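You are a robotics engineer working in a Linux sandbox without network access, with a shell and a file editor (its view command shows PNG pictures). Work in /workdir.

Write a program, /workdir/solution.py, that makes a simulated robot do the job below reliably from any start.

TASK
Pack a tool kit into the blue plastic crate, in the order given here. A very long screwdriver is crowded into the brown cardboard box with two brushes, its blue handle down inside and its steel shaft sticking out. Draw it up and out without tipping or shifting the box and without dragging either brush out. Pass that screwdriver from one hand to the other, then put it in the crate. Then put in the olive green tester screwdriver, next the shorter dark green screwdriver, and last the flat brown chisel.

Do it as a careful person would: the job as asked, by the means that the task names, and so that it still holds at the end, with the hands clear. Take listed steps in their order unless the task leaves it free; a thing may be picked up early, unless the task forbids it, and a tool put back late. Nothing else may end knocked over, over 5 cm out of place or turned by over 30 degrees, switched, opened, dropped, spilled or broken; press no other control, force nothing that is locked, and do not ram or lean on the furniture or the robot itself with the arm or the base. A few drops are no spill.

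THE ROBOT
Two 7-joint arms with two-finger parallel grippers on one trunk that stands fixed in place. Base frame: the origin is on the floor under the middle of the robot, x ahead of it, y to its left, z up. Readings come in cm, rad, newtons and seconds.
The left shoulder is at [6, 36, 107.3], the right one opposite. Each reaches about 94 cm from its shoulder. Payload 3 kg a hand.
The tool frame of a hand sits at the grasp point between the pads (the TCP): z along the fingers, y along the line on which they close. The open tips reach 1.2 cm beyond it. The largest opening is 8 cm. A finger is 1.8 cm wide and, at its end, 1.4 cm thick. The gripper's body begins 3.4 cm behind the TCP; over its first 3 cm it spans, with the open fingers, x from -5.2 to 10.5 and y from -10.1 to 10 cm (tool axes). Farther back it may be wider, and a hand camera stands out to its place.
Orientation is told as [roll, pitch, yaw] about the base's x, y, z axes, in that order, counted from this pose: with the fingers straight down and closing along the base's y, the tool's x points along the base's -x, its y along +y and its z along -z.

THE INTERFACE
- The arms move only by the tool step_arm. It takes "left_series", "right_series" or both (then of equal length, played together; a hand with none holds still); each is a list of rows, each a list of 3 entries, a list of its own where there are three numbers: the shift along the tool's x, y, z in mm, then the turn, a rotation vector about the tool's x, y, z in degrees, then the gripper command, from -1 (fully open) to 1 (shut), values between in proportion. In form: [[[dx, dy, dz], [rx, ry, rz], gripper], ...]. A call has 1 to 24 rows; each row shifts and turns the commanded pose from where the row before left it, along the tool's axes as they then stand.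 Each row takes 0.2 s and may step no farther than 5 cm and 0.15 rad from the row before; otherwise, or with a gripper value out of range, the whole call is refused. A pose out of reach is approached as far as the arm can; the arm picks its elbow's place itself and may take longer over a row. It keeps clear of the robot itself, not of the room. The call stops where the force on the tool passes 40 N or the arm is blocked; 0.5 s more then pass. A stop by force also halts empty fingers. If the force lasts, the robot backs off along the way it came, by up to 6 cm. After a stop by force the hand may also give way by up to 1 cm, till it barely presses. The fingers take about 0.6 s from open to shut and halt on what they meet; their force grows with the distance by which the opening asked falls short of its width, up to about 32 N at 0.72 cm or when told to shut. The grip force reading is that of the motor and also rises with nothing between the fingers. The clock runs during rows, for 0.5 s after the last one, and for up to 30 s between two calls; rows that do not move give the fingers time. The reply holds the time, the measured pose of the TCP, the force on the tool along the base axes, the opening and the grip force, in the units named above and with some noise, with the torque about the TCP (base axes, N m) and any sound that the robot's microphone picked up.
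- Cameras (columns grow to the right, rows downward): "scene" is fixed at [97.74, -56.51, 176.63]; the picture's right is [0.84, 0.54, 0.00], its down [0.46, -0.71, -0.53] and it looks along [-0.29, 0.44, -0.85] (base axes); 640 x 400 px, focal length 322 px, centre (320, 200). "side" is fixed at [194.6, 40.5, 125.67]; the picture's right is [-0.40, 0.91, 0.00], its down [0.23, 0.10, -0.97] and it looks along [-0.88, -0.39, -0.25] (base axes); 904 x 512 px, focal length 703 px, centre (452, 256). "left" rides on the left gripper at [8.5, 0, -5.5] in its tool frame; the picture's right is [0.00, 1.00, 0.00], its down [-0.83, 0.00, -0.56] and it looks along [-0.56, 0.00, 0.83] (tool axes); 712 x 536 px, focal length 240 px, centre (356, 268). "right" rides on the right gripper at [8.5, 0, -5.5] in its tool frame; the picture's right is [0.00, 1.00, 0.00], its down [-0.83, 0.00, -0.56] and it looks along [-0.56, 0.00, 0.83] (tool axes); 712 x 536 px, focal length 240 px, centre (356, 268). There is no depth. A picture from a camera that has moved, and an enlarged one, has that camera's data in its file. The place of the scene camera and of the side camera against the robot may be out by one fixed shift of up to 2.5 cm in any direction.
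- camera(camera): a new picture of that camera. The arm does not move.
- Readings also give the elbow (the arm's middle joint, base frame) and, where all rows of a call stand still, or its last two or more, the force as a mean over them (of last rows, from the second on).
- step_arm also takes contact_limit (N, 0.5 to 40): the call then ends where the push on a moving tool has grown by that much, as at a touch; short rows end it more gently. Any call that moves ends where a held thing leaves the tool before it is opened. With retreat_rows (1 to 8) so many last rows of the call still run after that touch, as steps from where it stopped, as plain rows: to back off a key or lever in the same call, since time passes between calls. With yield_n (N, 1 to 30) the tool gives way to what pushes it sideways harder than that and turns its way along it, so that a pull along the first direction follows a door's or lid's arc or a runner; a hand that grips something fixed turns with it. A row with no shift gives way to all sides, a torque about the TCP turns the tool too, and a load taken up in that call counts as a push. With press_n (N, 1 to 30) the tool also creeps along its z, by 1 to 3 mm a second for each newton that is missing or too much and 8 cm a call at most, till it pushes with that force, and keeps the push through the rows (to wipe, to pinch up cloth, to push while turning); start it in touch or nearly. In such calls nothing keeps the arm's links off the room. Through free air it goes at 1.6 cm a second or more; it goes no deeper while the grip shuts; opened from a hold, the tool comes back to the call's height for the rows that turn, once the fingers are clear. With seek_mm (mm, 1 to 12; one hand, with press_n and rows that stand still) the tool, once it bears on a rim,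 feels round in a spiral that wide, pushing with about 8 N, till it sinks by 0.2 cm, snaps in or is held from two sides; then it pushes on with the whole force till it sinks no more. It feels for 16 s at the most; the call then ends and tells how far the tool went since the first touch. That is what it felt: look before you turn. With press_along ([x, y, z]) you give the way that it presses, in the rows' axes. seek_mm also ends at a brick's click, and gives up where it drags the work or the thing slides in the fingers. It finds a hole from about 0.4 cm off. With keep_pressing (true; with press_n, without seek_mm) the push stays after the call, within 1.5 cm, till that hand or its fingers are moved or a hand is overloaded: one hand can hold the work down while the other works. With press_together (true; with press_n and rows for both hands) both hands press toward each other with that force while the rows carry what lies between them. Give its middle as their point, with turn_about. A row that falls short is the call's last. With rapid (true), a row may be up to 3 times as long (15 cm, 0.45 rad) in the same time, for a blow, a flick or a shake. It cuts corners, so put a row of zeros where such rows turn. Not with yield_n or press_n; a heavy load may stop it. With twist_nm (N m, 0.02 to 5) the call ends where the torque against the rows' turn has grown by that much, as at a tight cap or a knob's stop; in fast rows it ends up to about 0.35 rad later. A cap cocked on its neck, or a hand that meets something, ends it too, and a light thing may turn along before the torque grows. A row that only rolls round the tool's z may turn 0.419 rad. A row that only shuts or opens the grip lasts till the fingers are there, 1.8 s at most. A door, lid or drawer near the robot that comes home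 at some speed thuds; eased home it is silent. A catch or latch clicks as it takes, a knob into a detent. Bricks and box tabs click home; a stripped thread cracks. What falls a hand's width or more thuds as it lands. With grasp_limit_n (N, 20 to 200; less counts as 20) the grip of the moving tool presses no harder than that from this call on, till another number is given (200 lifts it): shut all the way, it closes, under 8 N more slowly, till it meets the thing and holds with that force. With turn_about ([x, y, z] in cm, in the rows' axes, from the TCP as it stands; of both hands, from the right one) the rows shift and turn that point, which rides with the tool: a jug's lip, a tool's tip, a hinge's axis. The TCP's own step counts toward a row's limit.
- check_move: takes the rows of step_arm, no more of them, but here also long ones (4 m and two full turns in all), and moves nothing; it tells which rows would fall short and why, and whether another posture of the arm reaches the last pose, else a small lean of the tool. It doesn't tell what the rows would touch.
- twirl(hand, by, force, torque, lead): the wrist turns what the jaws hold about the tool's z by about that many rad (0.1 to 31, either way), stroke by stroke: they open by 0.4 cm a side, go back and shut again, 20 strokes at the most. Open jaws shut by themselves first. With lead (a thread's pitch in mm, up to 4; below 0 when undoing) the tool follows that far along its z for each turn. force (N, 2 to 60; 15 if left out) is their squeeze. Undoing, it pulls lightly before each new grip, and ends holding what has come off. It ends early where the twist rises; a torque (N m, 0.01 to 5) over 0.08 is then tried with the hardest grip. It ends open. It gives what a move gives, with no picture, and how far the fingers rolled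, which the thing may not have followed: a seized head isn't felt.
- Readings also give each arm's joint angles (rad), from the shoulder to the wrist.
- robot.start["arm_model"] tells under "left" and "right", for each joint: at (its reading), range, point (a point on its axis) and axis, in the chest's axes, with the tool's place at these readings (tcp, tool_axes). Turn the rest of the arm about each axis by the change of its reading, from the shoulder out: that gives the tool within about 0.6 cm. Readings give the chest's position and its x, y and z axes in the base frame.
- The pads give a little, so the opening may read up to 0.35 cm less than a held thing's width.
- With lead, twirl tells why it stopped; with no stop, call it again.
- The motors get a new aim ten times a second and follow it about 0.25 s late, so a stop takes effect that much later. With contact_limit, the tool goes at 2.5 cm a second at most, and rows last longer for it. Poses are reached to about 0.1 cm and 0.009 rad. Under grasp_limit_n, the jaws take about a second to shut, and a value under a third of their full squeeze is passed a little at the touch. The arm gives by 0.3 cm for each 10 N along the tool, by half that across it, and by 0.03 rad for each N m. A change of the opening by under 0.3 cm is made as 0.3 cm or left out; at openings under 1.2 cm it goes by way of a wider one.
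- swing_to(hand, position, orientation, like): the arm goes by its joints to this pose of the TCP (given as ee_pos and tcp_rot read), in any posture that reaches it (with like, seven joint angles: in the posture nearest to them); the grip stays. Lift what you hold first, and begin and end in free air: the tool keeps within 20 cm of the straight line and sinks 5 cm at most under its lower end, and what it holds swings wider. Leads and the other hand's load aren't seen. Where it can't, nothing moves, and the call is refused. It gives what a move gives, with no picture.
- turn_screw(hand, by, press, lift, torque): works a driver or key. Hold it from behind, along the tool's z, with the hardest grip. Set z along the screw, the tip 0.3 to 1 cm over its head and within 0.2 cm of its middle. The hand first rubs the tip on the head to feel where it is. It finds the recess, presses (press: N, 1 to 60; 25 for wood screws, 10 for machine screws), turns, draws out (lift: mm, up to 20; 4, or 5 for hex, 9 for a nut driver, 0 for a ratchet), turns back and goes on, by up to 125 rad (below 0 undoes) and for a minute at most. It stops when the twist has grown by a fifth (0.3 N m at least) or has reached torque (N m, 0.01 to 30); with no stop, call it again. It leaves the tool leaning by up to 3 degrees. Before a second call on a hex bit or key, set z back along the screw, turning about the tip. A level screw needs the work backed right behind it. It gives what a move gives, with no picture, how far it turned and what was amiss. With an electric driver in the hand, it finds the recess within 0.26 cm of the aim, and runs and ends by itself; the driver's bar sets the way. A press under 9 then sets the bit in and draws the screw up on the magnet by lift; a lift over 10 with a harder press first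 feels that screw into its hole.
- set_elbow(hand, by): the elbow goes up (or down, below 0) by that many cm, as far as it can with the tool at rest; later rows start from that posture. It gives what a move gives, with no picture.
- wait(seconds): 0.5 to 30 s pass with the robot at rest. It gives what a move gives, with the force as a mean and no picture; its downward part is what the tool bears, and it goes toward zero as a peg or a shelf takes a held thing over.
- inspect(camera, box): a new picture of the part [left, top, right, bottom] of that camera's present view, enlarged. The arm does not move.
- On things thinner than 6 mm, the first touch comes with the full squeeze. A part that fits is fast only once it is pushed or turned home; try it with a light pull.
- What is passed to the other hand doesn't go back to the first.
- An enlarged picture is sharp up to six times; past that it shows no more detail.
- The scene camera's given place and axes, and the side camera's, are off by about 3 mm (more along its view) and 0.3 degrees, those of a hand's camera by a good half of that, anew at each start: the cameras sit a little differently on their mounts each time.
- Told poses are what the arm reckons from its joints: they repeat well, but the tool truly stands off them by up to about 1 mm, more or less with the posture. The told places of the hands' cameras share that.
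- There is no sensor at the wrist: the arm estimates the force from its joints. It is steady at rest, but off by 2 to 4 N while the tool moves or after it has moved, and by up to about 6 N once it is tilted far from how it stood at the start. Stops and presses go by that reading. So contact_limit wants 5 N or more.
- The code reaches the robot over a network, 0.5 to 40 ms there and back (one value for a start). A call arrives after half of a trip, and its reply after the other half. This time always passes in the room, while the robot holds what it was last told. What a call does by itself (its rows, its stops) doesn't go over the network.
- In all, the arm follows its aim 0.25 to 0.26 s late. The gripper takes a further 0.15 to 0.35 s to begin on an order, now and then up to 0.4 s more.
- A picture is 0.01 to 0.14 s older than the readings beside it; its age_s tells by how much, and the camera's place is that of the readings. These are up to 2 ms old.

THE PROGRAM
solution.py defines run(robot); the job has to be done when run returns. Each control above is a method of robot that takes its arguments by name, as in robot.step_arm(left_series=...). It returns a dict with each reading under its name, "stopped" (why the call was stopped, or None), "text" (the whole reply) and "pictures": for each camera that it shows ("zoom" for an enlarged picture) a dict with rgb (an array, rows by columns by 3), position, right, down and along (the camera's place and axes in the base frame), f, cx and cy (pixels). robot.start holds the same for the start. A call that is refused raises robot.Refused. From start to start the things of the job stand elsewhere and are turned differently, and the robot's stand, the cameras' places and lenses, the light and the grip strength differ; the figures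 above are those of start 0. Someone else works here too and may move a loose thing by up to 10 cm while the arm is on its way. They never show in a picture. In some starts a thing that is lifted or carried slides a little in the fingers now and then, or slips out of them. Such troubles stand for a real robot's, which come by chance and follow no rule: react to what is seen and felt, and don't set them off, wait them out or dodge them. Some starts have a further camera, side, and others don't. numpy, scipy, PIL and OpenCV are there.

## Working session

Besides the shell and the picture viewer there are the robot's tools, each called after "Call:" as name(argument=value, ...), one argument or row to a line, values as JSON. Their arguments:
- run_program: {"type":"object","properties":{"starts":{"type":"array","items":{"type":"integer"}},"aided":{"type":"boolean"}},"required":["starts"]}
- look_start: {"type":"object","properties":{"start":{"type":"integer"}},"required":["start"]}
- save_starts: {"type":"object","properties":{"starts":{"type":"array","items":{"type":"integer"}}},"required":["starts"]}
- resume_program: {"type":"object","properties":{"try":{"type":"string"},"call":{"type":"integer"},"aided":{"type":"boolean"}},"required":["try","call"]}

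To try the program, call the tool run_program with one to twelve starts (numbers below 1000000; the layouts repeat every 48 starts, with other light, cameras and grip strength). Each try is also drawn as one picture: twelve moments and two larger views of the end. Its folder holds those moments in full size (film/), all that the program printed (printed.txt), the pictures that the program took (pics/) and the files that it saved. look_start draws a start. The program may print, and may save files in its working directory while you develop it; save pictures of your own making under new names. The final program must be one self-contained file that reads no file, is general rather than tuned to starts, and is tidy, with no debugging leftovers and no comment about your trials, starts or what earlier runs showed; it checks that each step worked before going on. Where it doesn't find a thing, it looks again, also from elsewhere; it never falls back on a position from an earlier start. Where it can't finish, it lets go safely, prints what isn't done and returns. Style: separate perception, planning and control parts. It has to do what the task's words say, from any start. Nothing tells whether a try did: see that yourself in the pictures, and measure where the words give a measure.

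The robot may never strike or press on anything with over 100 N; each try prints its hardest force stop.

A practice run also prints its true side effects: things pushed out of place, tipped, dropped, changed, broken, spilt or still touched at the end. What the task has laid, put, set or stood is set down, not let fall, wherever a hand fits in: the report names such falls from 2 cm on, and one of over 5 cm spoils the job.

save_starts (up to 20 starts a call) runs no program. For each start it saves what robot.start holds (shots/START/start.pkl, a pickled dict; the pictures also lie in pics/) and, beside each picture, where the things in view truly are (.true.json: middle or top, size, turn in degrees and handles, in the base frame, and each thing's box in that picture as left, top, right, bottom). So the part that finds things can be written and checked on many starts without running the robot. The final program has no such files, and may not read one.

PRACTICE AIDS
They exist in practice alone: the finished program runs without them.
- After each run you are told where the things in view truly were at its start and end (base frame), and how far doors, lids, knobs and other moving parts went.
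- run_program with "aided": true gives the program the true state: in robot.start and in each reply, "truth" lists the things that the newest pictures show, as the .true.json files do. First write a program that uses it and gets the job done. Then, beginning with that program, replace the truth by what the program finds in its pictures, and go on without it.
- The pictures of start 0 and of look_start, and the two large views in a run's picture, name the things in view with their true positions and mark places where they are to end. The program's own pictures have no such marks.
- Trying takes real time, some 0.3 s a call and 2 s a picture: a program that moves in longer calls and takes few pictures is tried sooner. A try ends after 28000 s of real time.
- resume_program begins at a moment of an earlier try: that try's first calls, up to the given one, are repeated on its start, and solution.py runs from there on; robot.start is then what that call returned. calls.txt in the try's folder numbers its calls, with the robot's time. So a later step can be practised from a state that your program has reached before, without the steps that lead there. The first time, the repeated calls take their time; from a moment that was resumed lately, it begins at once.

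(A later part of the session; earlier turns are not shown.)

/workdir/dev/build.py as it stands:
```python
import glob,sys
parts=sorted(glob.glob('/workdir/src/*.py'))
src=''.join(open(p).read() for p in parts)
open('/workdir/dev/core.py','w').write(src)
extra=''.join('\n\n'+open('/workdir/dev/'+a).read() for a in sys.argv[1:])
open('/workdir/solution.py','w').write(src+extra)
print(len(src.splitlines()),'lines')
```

```bash
cd /workdir && sed -n '/dev: inserted/,$p' runs/033_start20/log.txt | grep -v "^    #.*camera\|route\|sight [tsc]" | cut -c1-190 | head -48; for s in 29 16 10; do sed -n '/dev: inserted/,$p' runs/033_start$s/log.txt | grep "standing\|unchanged\|held\|plan draw" | tail -n +8 | cut -c1-170; done
```

```text
dev: inserted at call 47
    #48 t130 l 3r [71.48, 14.01, 119.93] [0.01 0.05 0.01] w 8.0 F [-0.2, 0.1, -0.1]  
    #48 t130 r 3r [71.48, -26.04, 119.98] [0.   0.06 0.  ] w 7.95 F [0.1, 0.4, -0.2]  
    #51 t132 l 4r [66.01, 18.06, 119.98] [-0.    0.05 -0.  ] w 8.0 F [1.0, -0.6, -1.6]  
    #51 t132 r 4r [66.02, -21.94, 119.96] [0.   0.04 0.  ] w 7.95 F [-0.5, 1.1, -0.3]  
    #54 t133 l 3r [62.04, 14.01, 120.05] [ 0.    0.05 -0.  ] w 8.0 F [-0.6, 1.3, -1.0]  
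    #54 t133 r 3r [61.98, -25.99, 120.0] [0.01 0.05 0.  ] w 7.95 F [-0.6, 0.9, -1.4]  
    #57 t134 l 4r [65.95, 7.96, 120.02] [-0.    0.05 -0.  ] w 8.0 F [0.7, 2.3, -0.6]  
    #57 t134 r 4r [65.98, -32.04, 120.08] [-0.    0.05 -0.01] w 7.95 F [0.1, 0.6, -0.9]  
    #60 t136 l 4r [66.03, 14.08, 120.01] [0.   0.05 0.  ] w 8.0 F [0.5, -0.3, 0.5]  
    #60 t136 r 4r [65.97, -25.97, 119.98] [-0.01  0.05  0.  ] w 7.95 F [0.4, 0.3, -1.3]  
  room level 74.48 crate [70.95 31.35] 1.8 box (array([ 84. , -26.5]), 101) 19656 10s
  sight long screwdriver  true ([77.9, -18.6, 92.9], 125.0, 72) 0.2s
  standing [ 78.1  -18.78  92.51] 126 s0.55 e0.55 v1.00 axis [-0.23  0.31  0.92] true ([77.9, -18.6, 92.9], 125.0, 72) 0.0s
  standing [ 78.11 -18.85  92.48] 126 s0.56 e0.56 v1.00 axis [-0.23  0.32  0.92] true ([77.9, -18.6, 92.9], 125.0, 72) 0.0s
  standing [ 78.2  -19.16  92.34] 124 s0.56 e0.56 v1.00 axis [-0.23  0.34  0.91] true ([77.9, -18.6, 92.9], 125.0, 72) 0.0s
  standing [ 78.17 -19.11  92.35] 124 s0.54 e0.54 v1.00 axis [-0.23  0.34  0.91] true ([77.9, -18.6, 92.9], 125.0, 72) 0.0s
  standing [ 78.29 -19.37  92.22] 123 s0.55 e0.55 v1.00 axis [-0.23  0.35  0.91] true ([77.9, -18.6, 92.9], 125.0, 72) 0.0s
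  standing [ 78.04 -18.79  92.52] 125 s0.56 e0.56 v1.00 axis [-0.22  0.31  0.92] true ([77.9, -18.6, 92.9], 125.0, 72) 0.0s
  standing [ 79.54 -19.9   91.58] 135 s0.46 e0.46 v1.00 axis [-0.34  0.35  0.87] true ([77.9, -18.6, 92.9], 125.0, 72) 0.0s
  standing [ 78.87 -20.19  91.57] 123 s0.51 e0.51 v1.00 axis [-0.27  0.41  0.87] true ([77.9, -18.6, 92.9], 125.0, 72) 0.0s
== fetch long screwdriver
  plan draw the long screwdriver out [ 23.92  -0.62   0.38  -0.45  -0.09   0.06  47.77 -17.61  11.62  -1.54  -0.71   0.68   0.02] cost 10.1 2.2s
== draw_out
    #65 t177 l 15r [50.03, 51.92, 120.96] [ 0.   -0.21 -0.5 ] w 8.0 F [0.7, -0.4, -0.5]  
    #66 t181 r 15r [71.69, -25.6, 112.47] [ 0.31 -0.3   0.88] w 4.45 F [0.3, -0.3, -3.5]  
    #67 t185 r 16r [77.36, -25.24, 104.93] [-0.24 -0.82  1.97] w 4.45 F [1.1, -1.0, -0.5]  
  standing [ 78.13 -18.75  92.51] 126 s0.58 e0.58 v0.78 axis [-0.23  0.31  0.92] true ([77.9, -18.6, 92.9], 125.0, 72) 0.0s
    #69 t190 r 23r c [76.85, -16.98, 97.62] [-0.24 -0.82  1.96] w 4.45 F [1.0, -1.4, -1.7]  
    #70 t191 r 1r [76.86, -16.97, 97.62] [-0.24 -0.82  1.96] w 0.65 F [1.4, -1.0, -1.7]  
    #71 t192 r 1r [76.86, -16.96, 97.62] [-0.24 -0.82  1.96] w 0.65 F [1.4, -1.1, -1.9]  
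    #73 t194 r 6r c [76.82, -19.46, 98.19] [-0.3  -0.91  2.04] w 0.62 F [1.3, -1.5, -2.5]  
  unchanged True 619 0.9977059262794844
    #75 t198 r 19r c [74.77, -17.56, 106.99] [-0.3  -0.91  2.03] w 0.62 F [1.1, -0.6, -4.0]  
  unchanged True 909 0.9972591728074693
    #77 t202 r 18r c [72.75, -15.66, 115.48] [-0.3  -0.92  2.04] w 0.62 F [1.7, -1.9, -2.4]  
  unchanged True 909 0.9972598065908307
    #79 t207 r 19r c [70.7, -13.8, 124.24] [-0.31 -0.91  2.04] w 0.62 F [1.5, -1.3, -2.9]  
  unchanged True 909 0.9968282955271637
== hand_over
  plan pass the long screwdriver [ 61.8  -15.21  25.78  -0.17   0.89  -0.9    0.6 ] cost 3.3 1.9s
    #81 t211 r 9r [67.98, -13.38, 106.26] [ 0.44 -0.86  1.16] w 0.62 F [1.6, -1.4, -2.6]  
    #82 t216 r 21r [74.54, -17.38, 100.24] [0.93 0.23 0.13] w 0.62 F [0.9, -0.5, -2.8]  
    #83 t221 l 23r [68.02, -7.9, 106.84] [-0.92  0.18 -0.4 ] w 4.2 F [-1.4, 0.7, -0.9]  
  held long screwdriver expected [ 69.12 -16.43 100.24] seen [ 69.45 -16.36 100.15] -11 s0.68 e0.75 v0.91 turn 2.0 true ([69.5, -16.4, 100.1], -11.0, 31) 0.2s
    #85 t222 l 2r [67.69, -9.16, 105.45] [-0.92  0.16 -0.42] w 4.2 F [1.7, 0.4, 0.9]  
    #86 t226 l 18r c [64.06, -15.35, 100.01] [-0.91  0.15 -0.42] w 4.2 F [-0.9, 0.4, -0.6]  
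    #87 t228 l 1r [64.05, -15.36, 99.98] [-0.91  0.15 -0.42] w 0.65 F [-0.7, -1.0, -0.4]  
  standing [ 86.32 -16.53  92.82] 148 s0.58 e0.58 v1.00 axis [-0.31  0.2   0.93] true ([86.3, -16.4, 93.1], 148.0, 82) 0.0s
  plan draw the long screwdriver out [ 23.15  -0.4    0.58  -0.91  -0.1    0.17  56.88 -19.68  10.2   -1.41  -0.6    0.62   0.35] cost 6.7 2.0s
  standing [ 86.48 -16.58  92.77] 147 s0.62 e0.62 v1.00 axis [-0.32  0.2   0.93] true ([86.3, -16.4, 93.1], 148.0, 82) 0.1s
  unchanged True 835 0.9959076217294002
  unchanged True 850 0.9977930418106378
  unchanged True 850 0.997618623025148
  unchanged True 850 0.9969874795184607
  held long screwdriver expected [ 66.92 -17.21  98.99] seen [ 67.02 -16.83  98.61] -19 s0.69 e0.76 v0.92 turn 1.8 true ([67.3, -17.1, 98.8], -18.0, 24) 0.2s
  held long screwdriver expected [77.52 23.6  99.62] seen [77.7  23.56 99.59] -11 s0.70 e0.80 v0.95 turn 0.1 true ([77.8, 23.5, 99.5], -11.0, 70) 0.2s
  standing [81.97 -2.66 94.11] -96 s0.76 e0.76 v1.00 axis [-0.01 -0.06  1.  ] true ([82.2, -2.5, 93.8], -101.0, 91) 0.0s
  plan draw the long screwdriver out [21.5  -0.51  0.65  2.24  0.01  0.02 73.17 -6.51 19.2  -1.44 -0.12  0.68  0.47] cost 12.7 2.2s
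  standing [81.92 -2.43 94.09] -91 s0.73 e0.73 v1.00 axis [-0.   -0.08  1.  ] true ([82.2, -2.5, 93.8], -101.0, 91) 0.0s
  unchanged True 635 0.9941583140732683
  unchanged True 635 0.9719813808576838
  unchanged True 635 0.9718321069506665
  unchanged True 635 0.9710790335152626
  held long screwdriver expected [ 69.81 -12.82  86.63] seen [ 69.3  -12.43  86.46] -23 s0.75 e0.81 v0.85 turn 0.8 true ([69.7, -12.6, 86.4], -23.0, 130) 0.2s
  held long screwdriver expected [74.75 31.2  99.93] seen [ 75.11  31.34 100.27] 20 s0.75 e0.83 v0.96 turn 5.8 true ([75.1, 31.3, 100.5], 20.0, 71) 0.2s
  held long screwdriver expected [ 74.75  30.63 100.06] seen [ 74.57  30.56 100.07] 22 s0.82 e0.84 v0.96 turn 0.1 true ([74.8, 30.6, 100.3], 22.0, 74) 0.2s
  standing [77.29 -4.98 92.6 ] 165 s0.68 e0.68 v1.00 axis [-0.42  0.11  0.9 ] true ([77.5, -4.5, 92.7], 168.0, 81) 0.0s
  plan draw the long screwdriver out [ 27.28  -0.39   0.64  -1.33  -0.28   0.11  62.73 -20.85  13.83  -1.63  -0.23   0.76   0.7 ] cost 13.0 2.5s
  standing [77.33 -4.71 92.64] 168 s0.67 e0.67 v0.94 axis [-0.42  0.09  0.9 ] true ([77.5, -4.5, 92.7], 168.0, 81) 0.0s
  unchanged True 529 0.9617756207723626
  unchanged True 1144 0.9559124937077503
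  unchanged True 1150 0.9429274332197427
  unchanged True 1150 0.9518985205521785
  held long screwdriver expected [ 61.99 -28.48  92.51] seen [ 61.55 -27.73  91.87] -96 s0.75 e0.82 v0.73 turn 1.9 true ([61.7, -28.3, 92.1], -96.0, 49) 0.2s
  held long screwdriver expected [76.94 22.41 99.83] seen [77.31 22.17 99.92] -33 s0.72 e0.82 v0.94 turn 1.0 true ([77.5, 22.1, 100.1], -33.0, 88) 0.2s
```

View /workdir/runs/033_start20/film.png

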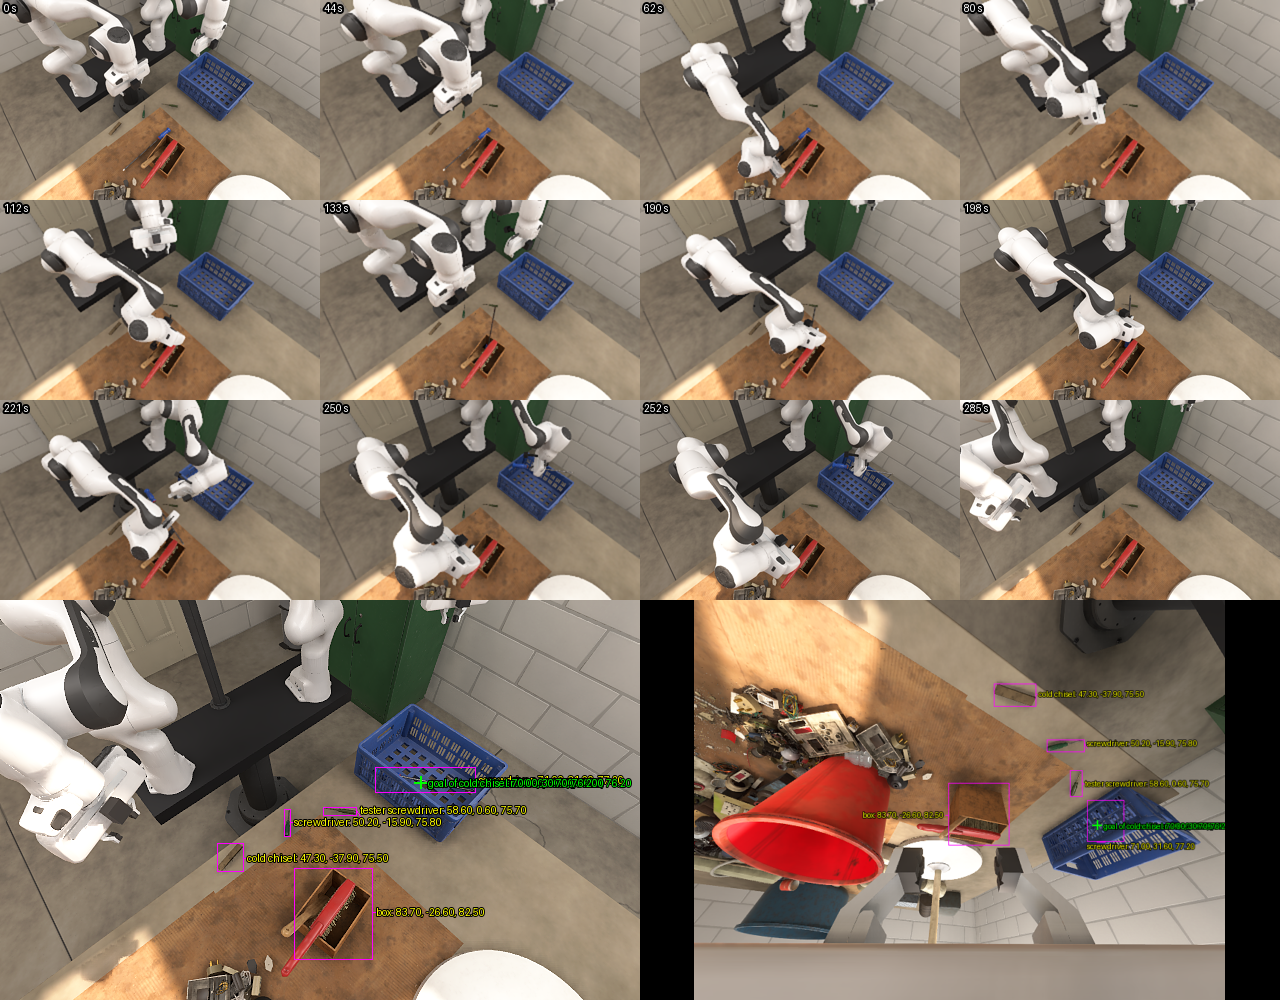

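```bash
cd /workdir; ls; ls src dev; wc -l src/*; ls runs | tail -20
```

```text
dev
pics
runs
shots
solution.py
src
start0
dev:
arm0.py
base.py
build.py
cloud150.pkl
cloud162.pkl
cloud164.pkl
cloud170.pkl
cloud180.pkl
cloud181.pkl
core.py
crops.py
data.py
draw.py
ed.py
fake.py
fk.sh
m1.png
mont.py
postures.pkl
prof.py
py
replay.py
room150.pkl
room162.pkl
room164.pkl
room170.pkl
room180.pkl
room181.pkl
show.py
st.py
t_again.py
t_col.py
t_dbg.py
t_held.py
t_last.py
t_perc.py
t_plan.py
t_post.py
t_route.py
t_scene.py
t_scene0.py
tab.py
x_elbow.py
x_force.py
x_hold.py
x_inbox.py
x_log.py
x_only.py
x_trace.py
x_untangle.py

src:
a_models.py
b_perception.py
c_planning.py
d_control.py
e_job.py
   436 src/a_models.py
   644 src/b_perception.py
   545 src/c_planning.py
   167 src/d_control.py
   475 src/e_job.py
  2267 total
028_start24
028_start51
028_start54
028_start7
028_start8
028_start84
029_start40
029_start88
030_start136
030_start40
030_start88
031_start136
031_start40
031_start88
032_start25
032_start29
033_start10
033_start16
033_start20
033_start29
```

```bash
cd /workdir; cat src/e_job.py
```

```text
# =============================================================================
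# The job
# =============================================================================

PARKING = {hand: hand_pose((50, side * 52, 121), -side * 0.5, -0.2) for hand, side in SIDE.items()}
SURVEY = {"left": hand_pose((66, 14, 120), 0, 0.05), "right": hand_pose((66, -26, 120), 0, 0.05)}
SURVEY_CROSS = np.array([(5.5, 0, 0), (0, 4, 0), (-4, 0, 0), (0, -6, 0), (0, 0, 0)])
SURVEY_SHIFTS = np.array([(0, 0, 0), (4, 10, 2), (-6, 4, 5)])
MOST_STEPS = 30
MOST_REPEATS = 5
MOST_STRAY = 16.0


class Job:
    """Packs the kit tool by tool; after a setback it looks again and goes on from what it finds."""

    def __init__(self, robot):
        self.rig = Rig(robot)
        self.room = self.planner = self.crate_in_scene = None
        self.scene, self.overviews = self.rig.first_views["scene"], []
        self.packer = self.packer_grips = self.hold = self.doubted = None
        self.last_seen = {}
        self.passed = False
        self.relaid, self.packed = set(), []

    # ---- looking ------------------------------------------------------------

    def survey_from(self, shift):
        views = {hand: [] for hand in SIDE}
        for step in SURVEY_CROSS:
            self.rig.glide({hand: shifted(SURVEY[hand], shift + step) for hand in SIDE})
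            for hand in SIDE:
                views[hand].append(self.rig.look(hand))
        points, colours = zip(*(stereo_cloud(cross[-1], cross[:-1]) for cross in views.values()))
        self.overviews = views["left"][::2] + views["right"][-1:]
        return build_room(np.vstack(points), np.vstack(colours), self.overviews)

    def survey(self):
        """Builds the room's model and notes where the tools lie."""
        rig = self.rig
        for shift in SURVEY_SHIFTS:
            try:
                self.room = room = self.survey_from(shift)
                break
            except Setback as setback:
                print(f"Survey: {setback}; looking from elsewhere.")
        else:
            raise Halt("the bench with the crate was not found")
        self.planner = Planner(rig.arms, room, rig.mishaps)
        self.packer = "left" if room.crate[1, 3] > 0 else "right"
        self.crate_in_scene = seek_crate(self.scene, room.crate, 4, rise=2.5)[0]
        views = [rig.look_closely(hand, patch(np.r_[rig.tcp(hand)[:2, 3], room.level], (25, 28))) for hand in SIDE]
        for tool in KIT:
            self.note(tool, sight_tool(views, room, tool, np.array([60, 0, room.level]), np.array([40, 55])))
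        if LONG not in room.tools and self.note(LONG, sight_standing(self.overviews, room, LONG)) is not None:
            room.set_clutter(room.clutter[LONG.distance(room.tools[LONG], room.clutter) > 2.5])

    def crate_moved(self):
        """Follows the crate in the scene camera; tells whether it stands elsewhere than it did."""
        view, before = self.rig.look("scene"), self.crate_in_scene
        T = follow_crate(view, self.scene, before)
        if T is None:
            return False
        self.room.move_crate(self.room.crate @ inverse(before) @ T)
        self.scene, self.crate_in_scene = view, T
        print("The crate has been moved.")
        return True

    def note(self, tool, sightings):
        """Enters the best sighting of a tool in the room's model, or strikes the tool from it."""
        self.room.tools.pop(tool, None)
        if sightings and sightings[0].score > LEAST_SCORE:
            self.room.tools[tool] = sightings[0].pose
            self.last_seen[tool] = tool.point(sightings[0].pose)
        return self.room.tools.get(tool)

    def look_over(self, target, eyes):
        """A view down on a place, from whichever hand has the better way to it."""
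        rig, options = self.rig, []
        for hand in SIDE:
            with suppress(Setback):
                T, price = self.planner.overlook(hand, rig.tcp(hand), target, rig.body(OTHER[hand]), eyes)
                options.append((price, hand, T))
        if not options:
            raise Setback("no hand can look at the place")
        _, hand, T = min(options, key=lambda option: option[0])
        self.travel(hand, T)
        rig.grip(hand, FULL_OPENING)
        view = rig.look_closely(hand, patch(target, (24, 24)))
        eyes.append(view.eye)
        return view

    def locate(self, tool):
        """Where a tool lies; if that is not known, the hands look for it from place to place."""
        eyes, last_seen = [], self.last_seen.get(tool)
        if tool is LONG and tool not in self.room.tools and last_seen is not None and self.room.over_box(last_seen, 3):
            for hand in SIDE:
                self.travel(hand, SURVEY[hand])
            self.survey()
        for target in self.planner.search_places(last_seen):
            if tool in self.room.tools:
                break
            with suppress(Setback):
                self.note(tool, sight_tool([self.look_over(target, eyes)], self.room, tool, target, 28))
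        if tool not in self.room.tools:
            raise Halt(f"the {tool.name} was not found")
        return self.room.tools[tool]

    def watch(self, tcp):
        """Takes the free hand to where it sees the held tool from the side, with its hand at tcp."""
        rig, hand = self.rig, self.hold.hand
        watcher, bodies = OTHER[hand], np.vstack([rig.body(hand), rig.arms[hand].body(tcp)])
        self.travel(watcher, self.planner.side_view(rig.tcp(watcher), self.hold, tcp, bodies))

    def review_grip(self):
        """Has the free hand's camera measure how the held tool sits, if need be from a better
        place; tells whether that has changed."""
        rig, hold = self.rig, self.hold
        tcp = rig.tcp(hold.hand)
        ends, margin = carry(tcp, hold.ends()), 3 + 0.2 * hold.lever
        for again in (False, True):
            if again:
                self.watch(tcp)
            view = rig.look_closely(OTHER[hold.hand], corners(ends.min(0) - margin, ends.max(0) + margin))
            sighting = sight_held(view, hold, tcp)
            self.check_hold()
            if sighting.score > SURE_SCORE and sighting.shown > 0.2:
                self.hold = Hold(hold.hand, hold.tool, inverse(tcp) @ sighting.pose)
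                break
        return np.linalg.norm(self.hold.ends() - hold.ends(), axis=1).max() > 1.2

    # ---- moving -------------------------------------------------------------

    def holds(self, hand):
        return self.hold is not None and self.hold.hand == hand

    def check_hold(self):
        """Makes sure that the fingers still hold the tool."""
        hold = self.hold
        if hold and self.rig.opening(hold.hand) < 0.5 * min(width for _, _, width in hold.tool.grips):
            self.last_seen[hold.tool] = hold.tool.point(self.rig.tcp(hold.hand) @ hold.grip, hold.tool.balance)
            self.hold = None
            raise Setback(f"the {hold.tool.name} slipped out of the {hold.hand} hand")

    def route(self, hand, goal):
        rig, other = self.rig, self.rig.body(OTHER[hand])
        if self.holds(OTHER[hand]):
            other = np.vstack([other, self.hold.balls(rig.tcp(OTHER[hand]))])
        opening = max(rig.opening(hand), rig.asked[hand])
        return self.planner.route(hand, rig.tcp(hand), goal, opening, self.hold if self.holds(hand) else None, other)

    def follow(self, hand, route):
        for T in route:
            self.rig.glide({hand: T}, 0.8 if self.holds(hand) else 1.0)
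            self.check_hold()
            if self.rig.stray(hand) > MOST_STRAY:
                raise Setback(f"the {hand} elbow has strayed")
            self.rig.lift_elbow(hand)

    def travel(self, hand, goal):
        """Takes a hand to a goal by a clear route; the other hand makes way if it has to."""
        if np.sum(gap(self.rig.tcp(hand), goal)) > 0.05:
            try:
                route = self.route(hand, goal)
            except Setback:
                self.park(OTHER[hand])
                route = self.route(hand, goal)
            self.follow(hand, route)

    def park(self, hand):
        """Takes an empty hand out of the way."""
        if not self.holds(hand) and gap(self.rig.tcp(hand), PARKING[hand])[0] > 2:
            self.follow(hand, self.route(hand, PARKING[hand]))

    # ---- the steps ----------------------------------------------------------

    def hand_for(self, tool):
        """The hand that has to take a tool up for its next step."""
        return OTHER[self.packer] if tool is LONG and not self.passed else self.packer

    def purpose(self, tool):
        """What a tool is taken up for: the bounds of that step's parameters, and its cost for a hold."""
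        planner = self.planner
        if self.hand_for(tool) == self.packer:
            return planner.stow_bounds(tool), planner.stow_cost
        self.packer_grips = grips = planner.stowing_grips(self.packer, tool)
        return planner.MEETING_BOUNDS, lambda hold, p: planner.meeting_cost(hold, grips, p)

    def choose_plan(self, tool, T):
        """The way to take a tool, for its next step or for laying it nearer;
        if there is none, the way to push it out into the open."""
        planner, hand = self.planner, self.hand_for(tool)
        if T[2, 0] > 0.5:
            return planner.draw(hand, tool, T, *self.purpose(tool))
        best, price = None, np.inf
        with suppress(Setback):
            best, price = planner.pick(hand, tool, T, *self.purpose(tool))
        if price < 5 or (best and tool in self.relaid):
            return best
        price -= planner.stowing_grips(self.packer, tool)[1].min() + 3
        helpers = (hand,) if tool is LONG and self.passed else SIDE
        for helper in helpers:
            with suppress(Setback):
                pick, cost = planner.pick(helper, tool, T, planner.rest_bounds(tool),
                                          lambda hold, p: planner.rest_cost(hold, p, hand))
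                if cost < price:
                    best, price = pick, cost
                    best.relay = True
        return best or planner.nudge(helpers, tool, T)

    def last_look(self, hand, tool, T):
        """Makes sure that a tool still lies at T, by the fingers; a second look at the same place overrules it."""
        view = self.rig.look(hand)
        there = fit_lying(view, view.clear, self.room, tool, T)
        overruled = self.doubted is not None and gap(self.doubted, T)[0] < 1.0
        self.doubted = None
        if there.shown > 0.15 and there.edges < LEAST_EDGES and not overruled:
            self.doubted = T
            raise Setback(f"the {tool.name} no longer lies by the fingers")

    def approach(self, plan, expected):
        """Brings the fingers down to a tool and tells how it lies and how much higher the bench was felt;
        or None if a close look shows that the plan no longer suits it."""
        rig, room, hand, tool = self.rig, self.room, plan.hand, plan.tool
        self.park(OTHER[hand])
        rig.asked[hand] = float(plan.opening)
        self.travel(hand, backed(plan.aim(expected, room.floor(tool.point(expected))), STAND_OFF))
        T = self.note(tool, sight_again(rig.look(hand), room, tool, expected))
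        if T is None:
            raise Setback(f"the {tool.name} is not where it was seen")
        if tool.flat and T[:3, 0] @ expected[:3, 0] < 0:
            T = T @ pose(spin(EZ, np.pi), tool.length * EX)
        T = self.planner.adapt(plan, expected, T)
        if T is None:
            return None
        aim = plan.aim(T, room.floor(tool.point(T)))
        rig.glide({hand: backed(aim, STAND_OFF - 2)})
        error = rig.touch_down(hand, shifted(aim, -SKIM * EZ))
        if error is not None:
            rig.glide({hand: shifted(rig.tcp(hand), SKIM * EZ)})
        self.last_look(hand, tool, shifted(T, (error or 0.0) * EZ))
        return T, error or 0.0

    def take_up(self, pick, T, error):
        """Shuts the fingers on the tool that lies between them and lifts it."""
        rig, room, hand, tool = self.rig, self.room, pick.hand, pick.tool
        hold = pick.grasp(T, room.floor(tool.point(T)))[1]
        rig.pinch(hand, hold.width, 0.5 + 4 * abs(pick.way[3]))
        self.hold = hold
        del room.tools[tool]
        room.relevel(error)
        rig.creep(hand, shifted(rig.tcp(hand), LIFT * EZ))
        if pick.relay:
            self.lay_nearer()

    def push(self, nudge, T):
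        """Pushes the tool that lies by the finger; where it ends up has to be seen."""
        rig, hand = self.rig, nudge.hand
        del self.room.tools[nudge.tool]
        rig.creep(hand, shifted(rig.tcp(hand), nudge.stroke(T, self.room.level)[2] + SKIM * EZ), np.inf)
        rig.creep(hand, backed(rig.tcp(hand), STAND_OFF))

    def draw_out(self, draw, expected):
        """Takes the tool that stands in the box by its shaft, frees it from the rim and draws it up
        along its length, bit by bit; if the box or a brush comes along, it lets the tool down again."""
        rig, room, hand, tool = self.rig, self.room, draw.hand, draw.tool
        height = self.planner.drawing_height()
        self.park(OTHER[hand])
        rig.asked[hand] = draw.opening
        self.travel(hand, backed(draw.stages(expected, height)[0][0], STAND_OFF))
        T = self.note(tool, [fit_standing([rig.look(hand), *self.overviews], room, tool, expected)])
        if T is None:
            raise Setback(f"the {tool.name} is not where it was seen")
        (aim, freed, drawn), hold = draw.stages(T, height)
        rig.creep(hand, aim, 0.6)
        rig.pinch(hand, hold.width, 0.45)
        self.hold, before = hold, rig.look("scene")
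        del room.tools[tool]
        rim = carry(room.box, np.vstack(rectangle_sides(*BOX_SIZE[:2], 0)) @ np.eye(2, 3) + BOX_SIZE * EZ)
        for place in np.linspace(freed, drawn, 4):
            if not rig.creep(hand, place, np.inf) or not unchanged(rig.look("scene"), before, np.vstack([rim, room.box_contents()])):
                rig.mishaps.append(freed)
                rig.creep(hand, freed, np.inf)
                rig.creep(hand, aim, np.inf)
                rig.grip(hand, draw.opening)
                self.hold = None
                rig.creep(hand, backed(rig.tcp(hand), STAND_OFF))
                raise Setback(f"the {tool.name} caught on the box or on a brush")

    def fetch(self, tool):
        """Takes a tool up, or pushes it to where it can be taken."""
        expected = self.locate(tool)
        try:
            plan = self.choose_plan(tool, expected)
        except Setback:
            del self.room.tools[tool]
            raise
        if isinstance(plan, Draw):
            return self.draw_out(plan, expected)
        reached = self.approach(plan, expected)
        if reached and isinstance(plan, Pick):
            self.take_up(plan, *reached)
        elif reached:
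            self.push(plan, reached[0])

    def hand_over(self):
        """Passes the held tool to the other hand."""
        rig, planned = self.rig, self.hold
        giver, taker, tool = planned.hand, OTHER[planned.hand], planned.tool
        giving, taking, taken = self.planner.meet(planned, self.packer_grips, rig.tcp(giver))
        opening = float(taken.width + 3.5)
        if separation(rig.body(taker), place_balls(giving, HAND)) < 15:
            self.park(taker)
        self.travel(giver, giving)
        rig.asked[taker] = opening
        self.travel(taker, backed(taking, STAND_OFF))
        self.review_grip()
        aim = rig.tcp(giver) @ self.hold.grip @ inverse(giving @ planned.grip) @ taking
        if gap(aim, taking)[0] > 4:
            return
        self.travel(taker, backed(aim, STAND_OFF - 2))
        rig.creep(taker, aim, 0.6)
        self.check_hold()
        try:
            rig.pinch(taker, taken.width, 0.45)
        except Setback:
            rig.creep(taker, backed(aim, STAND_OFF))
            raise
        self.hold, self.passed = taken, True
        rig.grip(giver, planned.width + 3.5)
        rig.creep(giver, backed(rig.tcp(giver), STAND_OFF))
        self.check_hold()

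    def release(self, rise):
        """Lets go of the tool, which rests on something, and rises; tells where it should now lie."""
        rig, hand, tool = self.rig, self.hold.hand, self.hold.tool
        self.check_hold()
        T = rig.tcp(hand) @ self.hold.grip
        rig.grip(hand, self.hold.width + RELEASE_GAP)
        self.hold = None
        self.last_seen[tool] = middle = tool.point(T)
        self.room.tools[tool] = tool.lying_at(middle, heading(T), self.room.floor(middle))
        rig.creep(hand, shifted(rig.tcp(hand), rise * EZ))
        return self.room.tools[tool]

    def set_down(self, berth):
        """Lowers the held tool to its berth and lets go; tells where it should now lie."""
        rig, hand = self.rig, self.hold.hand
        if berth.gap > 0.3:
            rig.creep(hand, berth.tcp, 1.0)
        elif rig.touch_down(hand, shifted(berth.tcp, -berth.gap * EZ), 1.2) is not None:
            rig.glide({hand: shifted(rig.tcp(hand), (SKIM + abs(berth.tcp[2, 1]) * RELEASE_GAP / 2) * EZ)})
        return self.release(berth.rise)

    def lay_nearer(self):
        """Lays the held tool on the open bench, where the hand that needs it can take it well."""
        hand, tool = self.hold.hand, self.hold.tool
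        berth = self.planner.rest(self.hold, self.rig.tcp(hand), self.hand_for(tool))
        self.travel(hand, shifted(berth.tcp, berth.rise * EZ))
        self.relaid.add(tool)
        self.set_down(berth)

    def stow(self):
        """Lays the held tool in the crate and makes sure that it lies there."""
        rig, room, hand, tool = self.rig, self.room, self.hold.hand, self.hold.tool
        self.crate_moved()
        try:
            berth = self.planner.stow(self.hold, rig.tcp(hand))
        except Setback:
            return self.lay_nearer()
        entry = shifted(berth.tcp, berth.rise * EZ)
        if tool is LONG:
            self.watch(entry)
        self.travel(hand, entry)
        if self.crate_moved() or (tool is LONG and self.review_grip()):
            return
        expected = self.set_down(berth)
        self.note(tool, sight_again(rig.look(hand), room, tool, expected))
        if self.crate_moved():
            room.tools.pop(tool, None)
        if room.in_crate(tool.point(self.locate(tool))):
            self.packed.append(tool)

    def untangle(self, hand):
        """Brings an arm whose elbow has strayed back to its usual posture, stretched out high over the bench."""
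        rig = self.rig
        self.park(OTHER[hand])
        high = rig.tcp(hand)
        high[2, 3] = max(high[2, 3], self.room.level + 40)
        rig.creep(hand, high, np.inf)
        rig.unwind(hand)
        rig.glide({hand: hand_pose((72, SIDE[hand] * 26, high[2, 3]), coordinates(rig.tcp(hand))[5])})
        rig.lift_elbow(hand)
        rig.resume_posture(hand)

    def recover(self):
        """After a setback, draws the empty hands back from whatever they are near."""
        if self.hold:
            with suppress(Setback):
                self.rig.grip(self.hold.hand, 0)
                self.check_hold()
        for hand in SIDE:
            T = self.rig.tcp(hand)
            if not self.holds(hand) and T[2, 3] < self.room.level + 6:
                with suppress(Setback):
                    self.rig.grip(hand, max(self.rig.opening(hand), self.rig.asked[hand]))
                    self.rig.creep(hand, shifted(T, 6 * EZ) if self.room.in_crate(T[:3, 3]) else backed(T, 8))
            if self.rig.stray(hand) > MOST_STRAY:
                with suppress(Setback):
                    self.untangle(hand)

    def advance(self, tool):
        """Takes the next step with a tool."""
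        if self.hold is None:
            self.fetch(tool)
        elif self.hold.hand != self.hand_for(tool):
            self.lay_nearer()
        elif self.hold.hand == self.packer:
            self.stow()
        else:
            self.hand_over()

    def pack(self, tool):
        """Takes steps with a tool till it has been seen to lie in the crate."""
        setbacks = Counter()
        for _ in range(MOST_STEPS):
            try:
                self.advance(tool)
            except Setback as setback:
                print(f"Setback: {setback}.")
                setbacks[str(setback)] += 1
                self.recover()
            if tool in self.packed:
                print(f"The {tool.name} is in the crate.")
                return
            if max(setbacks.values(), default=0) > MOST_REPEATS:
                break
        if self.hold or self.hand_for(tool) != self.packer or not self.room.in_crate(tool.point(self.locate(tool))):
            raise Halt(f"the {tool.name} could not be packed")
        print(f"The {tool.name} lies in the crate as it fell; no hand can take it up to set it down again.")
        self.packed.append(tool)

    def lower_here(self):
        """Sets the held tool down on whatever is under it."""
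        hand = self.hold.hand
        goal = self.rig.tcp(hand)
        goal[2, 3] = self.room.level
        self.rig.creep(hand, goal, np.inf)
        self.rig.glide({hand: shifted(self.rig.tcp(hand), 3 * SKIM * EZ)})
        self.release(2 * LIFT)

    def finish(self):
        """Sets down what is still held and takes the hands out of the way."""
        for way in (self.lay_nearer, self.lower_here):
            if self.hold:
                with suppress(Setback):
                    way()
        for hand in (*SIDE, *SIDE):
            with suppress(Setback):
                self.park(hand)


def run(robot):
    job = Job(robot)
    try:
        job.survey()
        for tool in KIT:
            job.pack(tool)
    except Halt as reason:
        print(f"Stopped: {reason}.")
        print("Not packed: " + ", ".join(tool.name for tool in KIT if tool not in job.packed) + ".")
    if job.planner:
        job.finish()
```

```bash
cd /workdir; python3 dev/build.py x_log.py; cat dev/x_log.py; cat dev/fk.sh; timeout 200 dev/py dev/fake.py 25 28 | tail
```

```text
2267 lines
import pickle as _pk, time as _tm, functools as _ft, traceback as _tb
np.set_printoptions(precision=2, suppress=True, linewidth=200)
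_print = print
_LOG = []
def print(*a):
    _LOG.append(" ".join(str(x) for x in a))
    if not str(a[0]).startswith((" ", "==")): _print("t%.0f" % _S["t"], *a)
_S = {"n": 0, "rec": [], "truth": None}
class _Proxy:
    def __init__(s, r): s._r = r; s.start = r.start; _S["truth"] = r.start.get("truth"); _S["t"] = r.start["t"]
    def __getattr__(s, name):
        f = getattr(s._r, name)
        if name == "Refused": return f
        def call(**kw):
            r = f(**kw); _S["n"] += 1
            if r.get("truth"): _S["truth"] = r["truth"]
            if "t" in r: _S["t"] = r["t"]
            if name == "step_arm":
                for h in SIDE:
                    if h + "_series" in kw:
                        print("    #%d t%.0f %s %dr%s" % (_S["n"], r["t"], h[0], len(kw[h + "_series"]), " c" if "contact_limit" in kw else ""),
                              r[h + "_ee_pos"], np.round(r[h + "_tcp_rot"], 2), "w", r[h + "_gripper_width"], "F", r[h + "_ft_force"], (r["stopped"] or "")[:110],
                              [l[:200] for l in r["text"].splitlines() if "sound" in l.lower() or "heard" in l.lower() or "out of reach" in l] or "")
                        if "contact_limit" not in kw and hasattr(_S.get("rig"), "arms") and len(kw[h + "_series"]) > 3:
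                            T = pose(Rotation.from_euler("xyz", r[h + "_tcp_rot"]).as_matrix() @ FINGERS_DOWN, r[h + "_ee_pos"])
                            _S["rec"].append(("posture", h, T, r[h + "_joint angles"], r[h + "_elbow"]))
            elif name in ("camera", "inspect"): print("    #%d %s" % (_S["n"], name), kw)
            else: print("    #%d %s" % (_S["n"], name), kw, r["stopped"])
            return r
        return call
def _slim(v):
    return dict(eye=v.eye, matrix=v.matrix, focal=v.focal, rgb=cv2.imencode(".png", v.rgb)[1], clear=np.packbits(v.clear > 0), cast=getattr(v, "cast", 0))
_vi = View.__init__
def _vinit(self, picture, cast=0.0): _vi(self, picture, cast); self.cast = cast
View.__init__ = _vinit
def _true(tool):
    for t in _S["truth"] or []:
        n = t["name"]
        if (n == "screwdriver" and tool is (LONG if t["size"][0] > 20 else SHORT)) or (n == "tester screwdriver" and tool is TESTER) or (n == "cold chisel" and tool is CHISEL):
            return t["centre"], t["yaw"], t["tilt"]
def _wrap(owner, name, after=None):
    f = owner[name] if isinstance(owner, dict) else getattr(owner, name)
    @_ft.wraps(f)
    def g(*a, **k):
        t0 = _tm.process_time()
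        if after is None: print("==", name, *[x.name for x in a if isinstance(x, Tool)])
        out = f(*a, **k)
        if after: after(out, _tm.process_time() - t0, *a, **k)
        return out
    if isinstance(owner, dict): owner[name] = g
    else: setattr(owner, name, g)
def _desc(tool, s): return "%s %.0f s%.2f e%.2f v%.2f" % (tool.point(s.pose), np.degrees(heading(s.pose)), s.score, s.edges, s.shown)
def _a_sight(out, dt, views, room, tool, centre, span, expected=None):
    print("  sight", tool.name, " | ".join(_desc(tool, s) for s in out[:3]), "true", _true(tool), "%.1fs" % dt)
    _S["rec"].append(("sight", [_slim(v) for v in views], dict(level=room.level, crate=room.crate.copy(), tools={t.name: T.copy() for t, T in room.tools.items()}), tool.name, centre, span, expected, _true(tool)))
def _a_again(out, dt, view, room, tool, T):
    print("  again", tool.name, " | ".join(_desc(tool, s) for s in out[:3]), "expected", tool.point(T), "true", _true(tool), "%.1fs" % dt)
    _S["rec"].append(("again", [_slim(view)], dict(level=room.level, crate=room.crate.copy(), tools={t.name: T.copy() for t, T in room.tools.items()}), tool.name, T, _true(tool)))
_wrap(globals(), "sight_again", _a_again)
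def _a_held(out, dt, view, hold, tcp, *a):
    views = [view]
    if out is not None: print("  held", hold.tool.name, "expected", hold.tool.point(tcp @ hold.grip), "seen", _desc(hold.tool, out), "turn %.1f" % np.degrees(gap(out.pose, tcp @ hold.grip)[1]), "true", _true(hold.tool), "%.1fs" % dt)
    _S["rec"].append(("held", [_slim(v) for v in views], hold.hand, hold.tool.name, hold.grip.copy(), tcp, _true(hold.tool)))
_ll = Job.last_look
def _last_look(self, hand, tool, T):
    f = globals()["fit_lying"]
    def g(view, mask, room, tool, T):
        out = f(view, mask, room, tool, T)
        print("  last", tool.name, _desc(tool, out), "expected", tool.point(T), "true", _true(tool))
        _S["rec"].append(("last", [_slim(view)], dict(level=room.level, crate=room.crate.copy(), tools={t.name: T.copy() for t, T in room.tools.items()}), tool.name, T, _true(tool)))
        return out
    globals()["fit_lying"] = g
    try: return _ll(self, hand, tool, T)
    finally: globals()["fit_lying"] = f
Job.last_look = _last_look
def _a_room(room, dt, *a):
    print("  room level %.2f crate" % room.level, room.crate[:2, 3], "%.1f" % np.degrees(heading(room.crate)), "box", None if room.box is None else (room.box[:2, 3], round(np.degrees(heading(room.box)))), len(room.clutter), "%.0fs" % dt)
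    _S["rec"].append(("room", room.level, room.outline, room.crate.copy(), None if room.box is None else room.box.copy(), room.clutter.astype(np.float32)))
_wrap(globals(), "sight_tool", _a_sight); _wrap(globals(), "sight_held", _a_held); _wrap(globals(), "build_room", _a_room)
def _a_stand(out, dt, views, room, tool, T):
    print("  standing", _desc(tool, out), "axis", out.pose[:3, 0], "true", _true(tool), "%.1fs" % dt)
    if _S.get("stood") is not views[0]: _S["rec"].append(("standing", [_slim(v) for v in views], T, _true(tool)))
    _S["stood"] = views[0]
_wrap(globals(), "fit_standing", _a_stand)
def _a_same(out, dt, view, earlier, points):
    pixels = view.project(points); pixels = pixels[sample(view.clear * earlier.clear, pixels) > 0.99]
    print("  unchanged", out, len(pixels), len(pixels) > 5 and np.corrcoef([sample(v.log, pixels).ravel() for v in (view, earlier)])[0, 1])
_wrap(globals(), "unchanged", _a_same)
for _n in ("fetch", "draw_out", "push", "untangle", "hand_over", "stow", "lay_nearer", "recover", "finish"): _wrap(Job, _n)
_wrap(Planner, "search", lambda out, dt, s, c, b, what: print("  plan", what, out[0], "cost %.1f %.1fs" % (out[1], dt)))
_wrap(Planner, "nudge", lambda out, dt, *a: print("  plan nudge", out.hand, out.way, "%.1fs" % dt))
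_wrap(Planner, "route", lambda out, dt, s, hand, *a: print("  route", hand, len(out), "%.1fs" % dt))
def _a_moved(out, dt, job):
    print("  crate moved", out, "%.1fs" % dt, "match %.2f" % _S.get("match", -1), [(t["name"], t.get("centre")) for t in _S["truth"] or [] if t["name"] in ("box", "plastic crate")])
_wrap(Job, "crate_moved", _a_moved); _wrap(globals(), "crate_match", lambda out, dt, *a: _S.update(match=out))
_wrap(Rig, "__init__", lambda out, dt, s, r: _S.update(rig=s))
_run = run
def run(robot):
    try: _run(_Proxy(robot))
    except Exception: print(_tb.format_exc())
    _pk.dump(_S["rec"], open("rec.pkl", "wb"))
    open("log.txt", "w").write("\n".join(_LOG) + "\n")
#!/bin/bash
# usage: fk.sh from to [flags]
export OMP_NUM_THREADS=1 OPENBLAS_NUM_THREADS=1
python3 /workdir/dev/fake.py $3 $1:$2:2 > /tmp/fa.txt 2>&1 &
python3 /workdir/dev/fake.py $3 $(($1+1)):$2:2 > /tmp/fb.txt 2>&1
wait; cat /tmp/fa.txt /tmp/fb.txt
 25 ok   falls 0.6 0.1 0.6 0.2 hand 1.2 arm 2.1 load 1.6 other 3.8 reach 1.5 shoves 0 grasps 6 t230 cpu30
 28 ok   falls 0.7 0.2 0.5 1.2 hand 0.5 arm 0.4 load 1.3 other 4.1 reach 1.1 shoves 0 grasps 7 t290 cpu38
```

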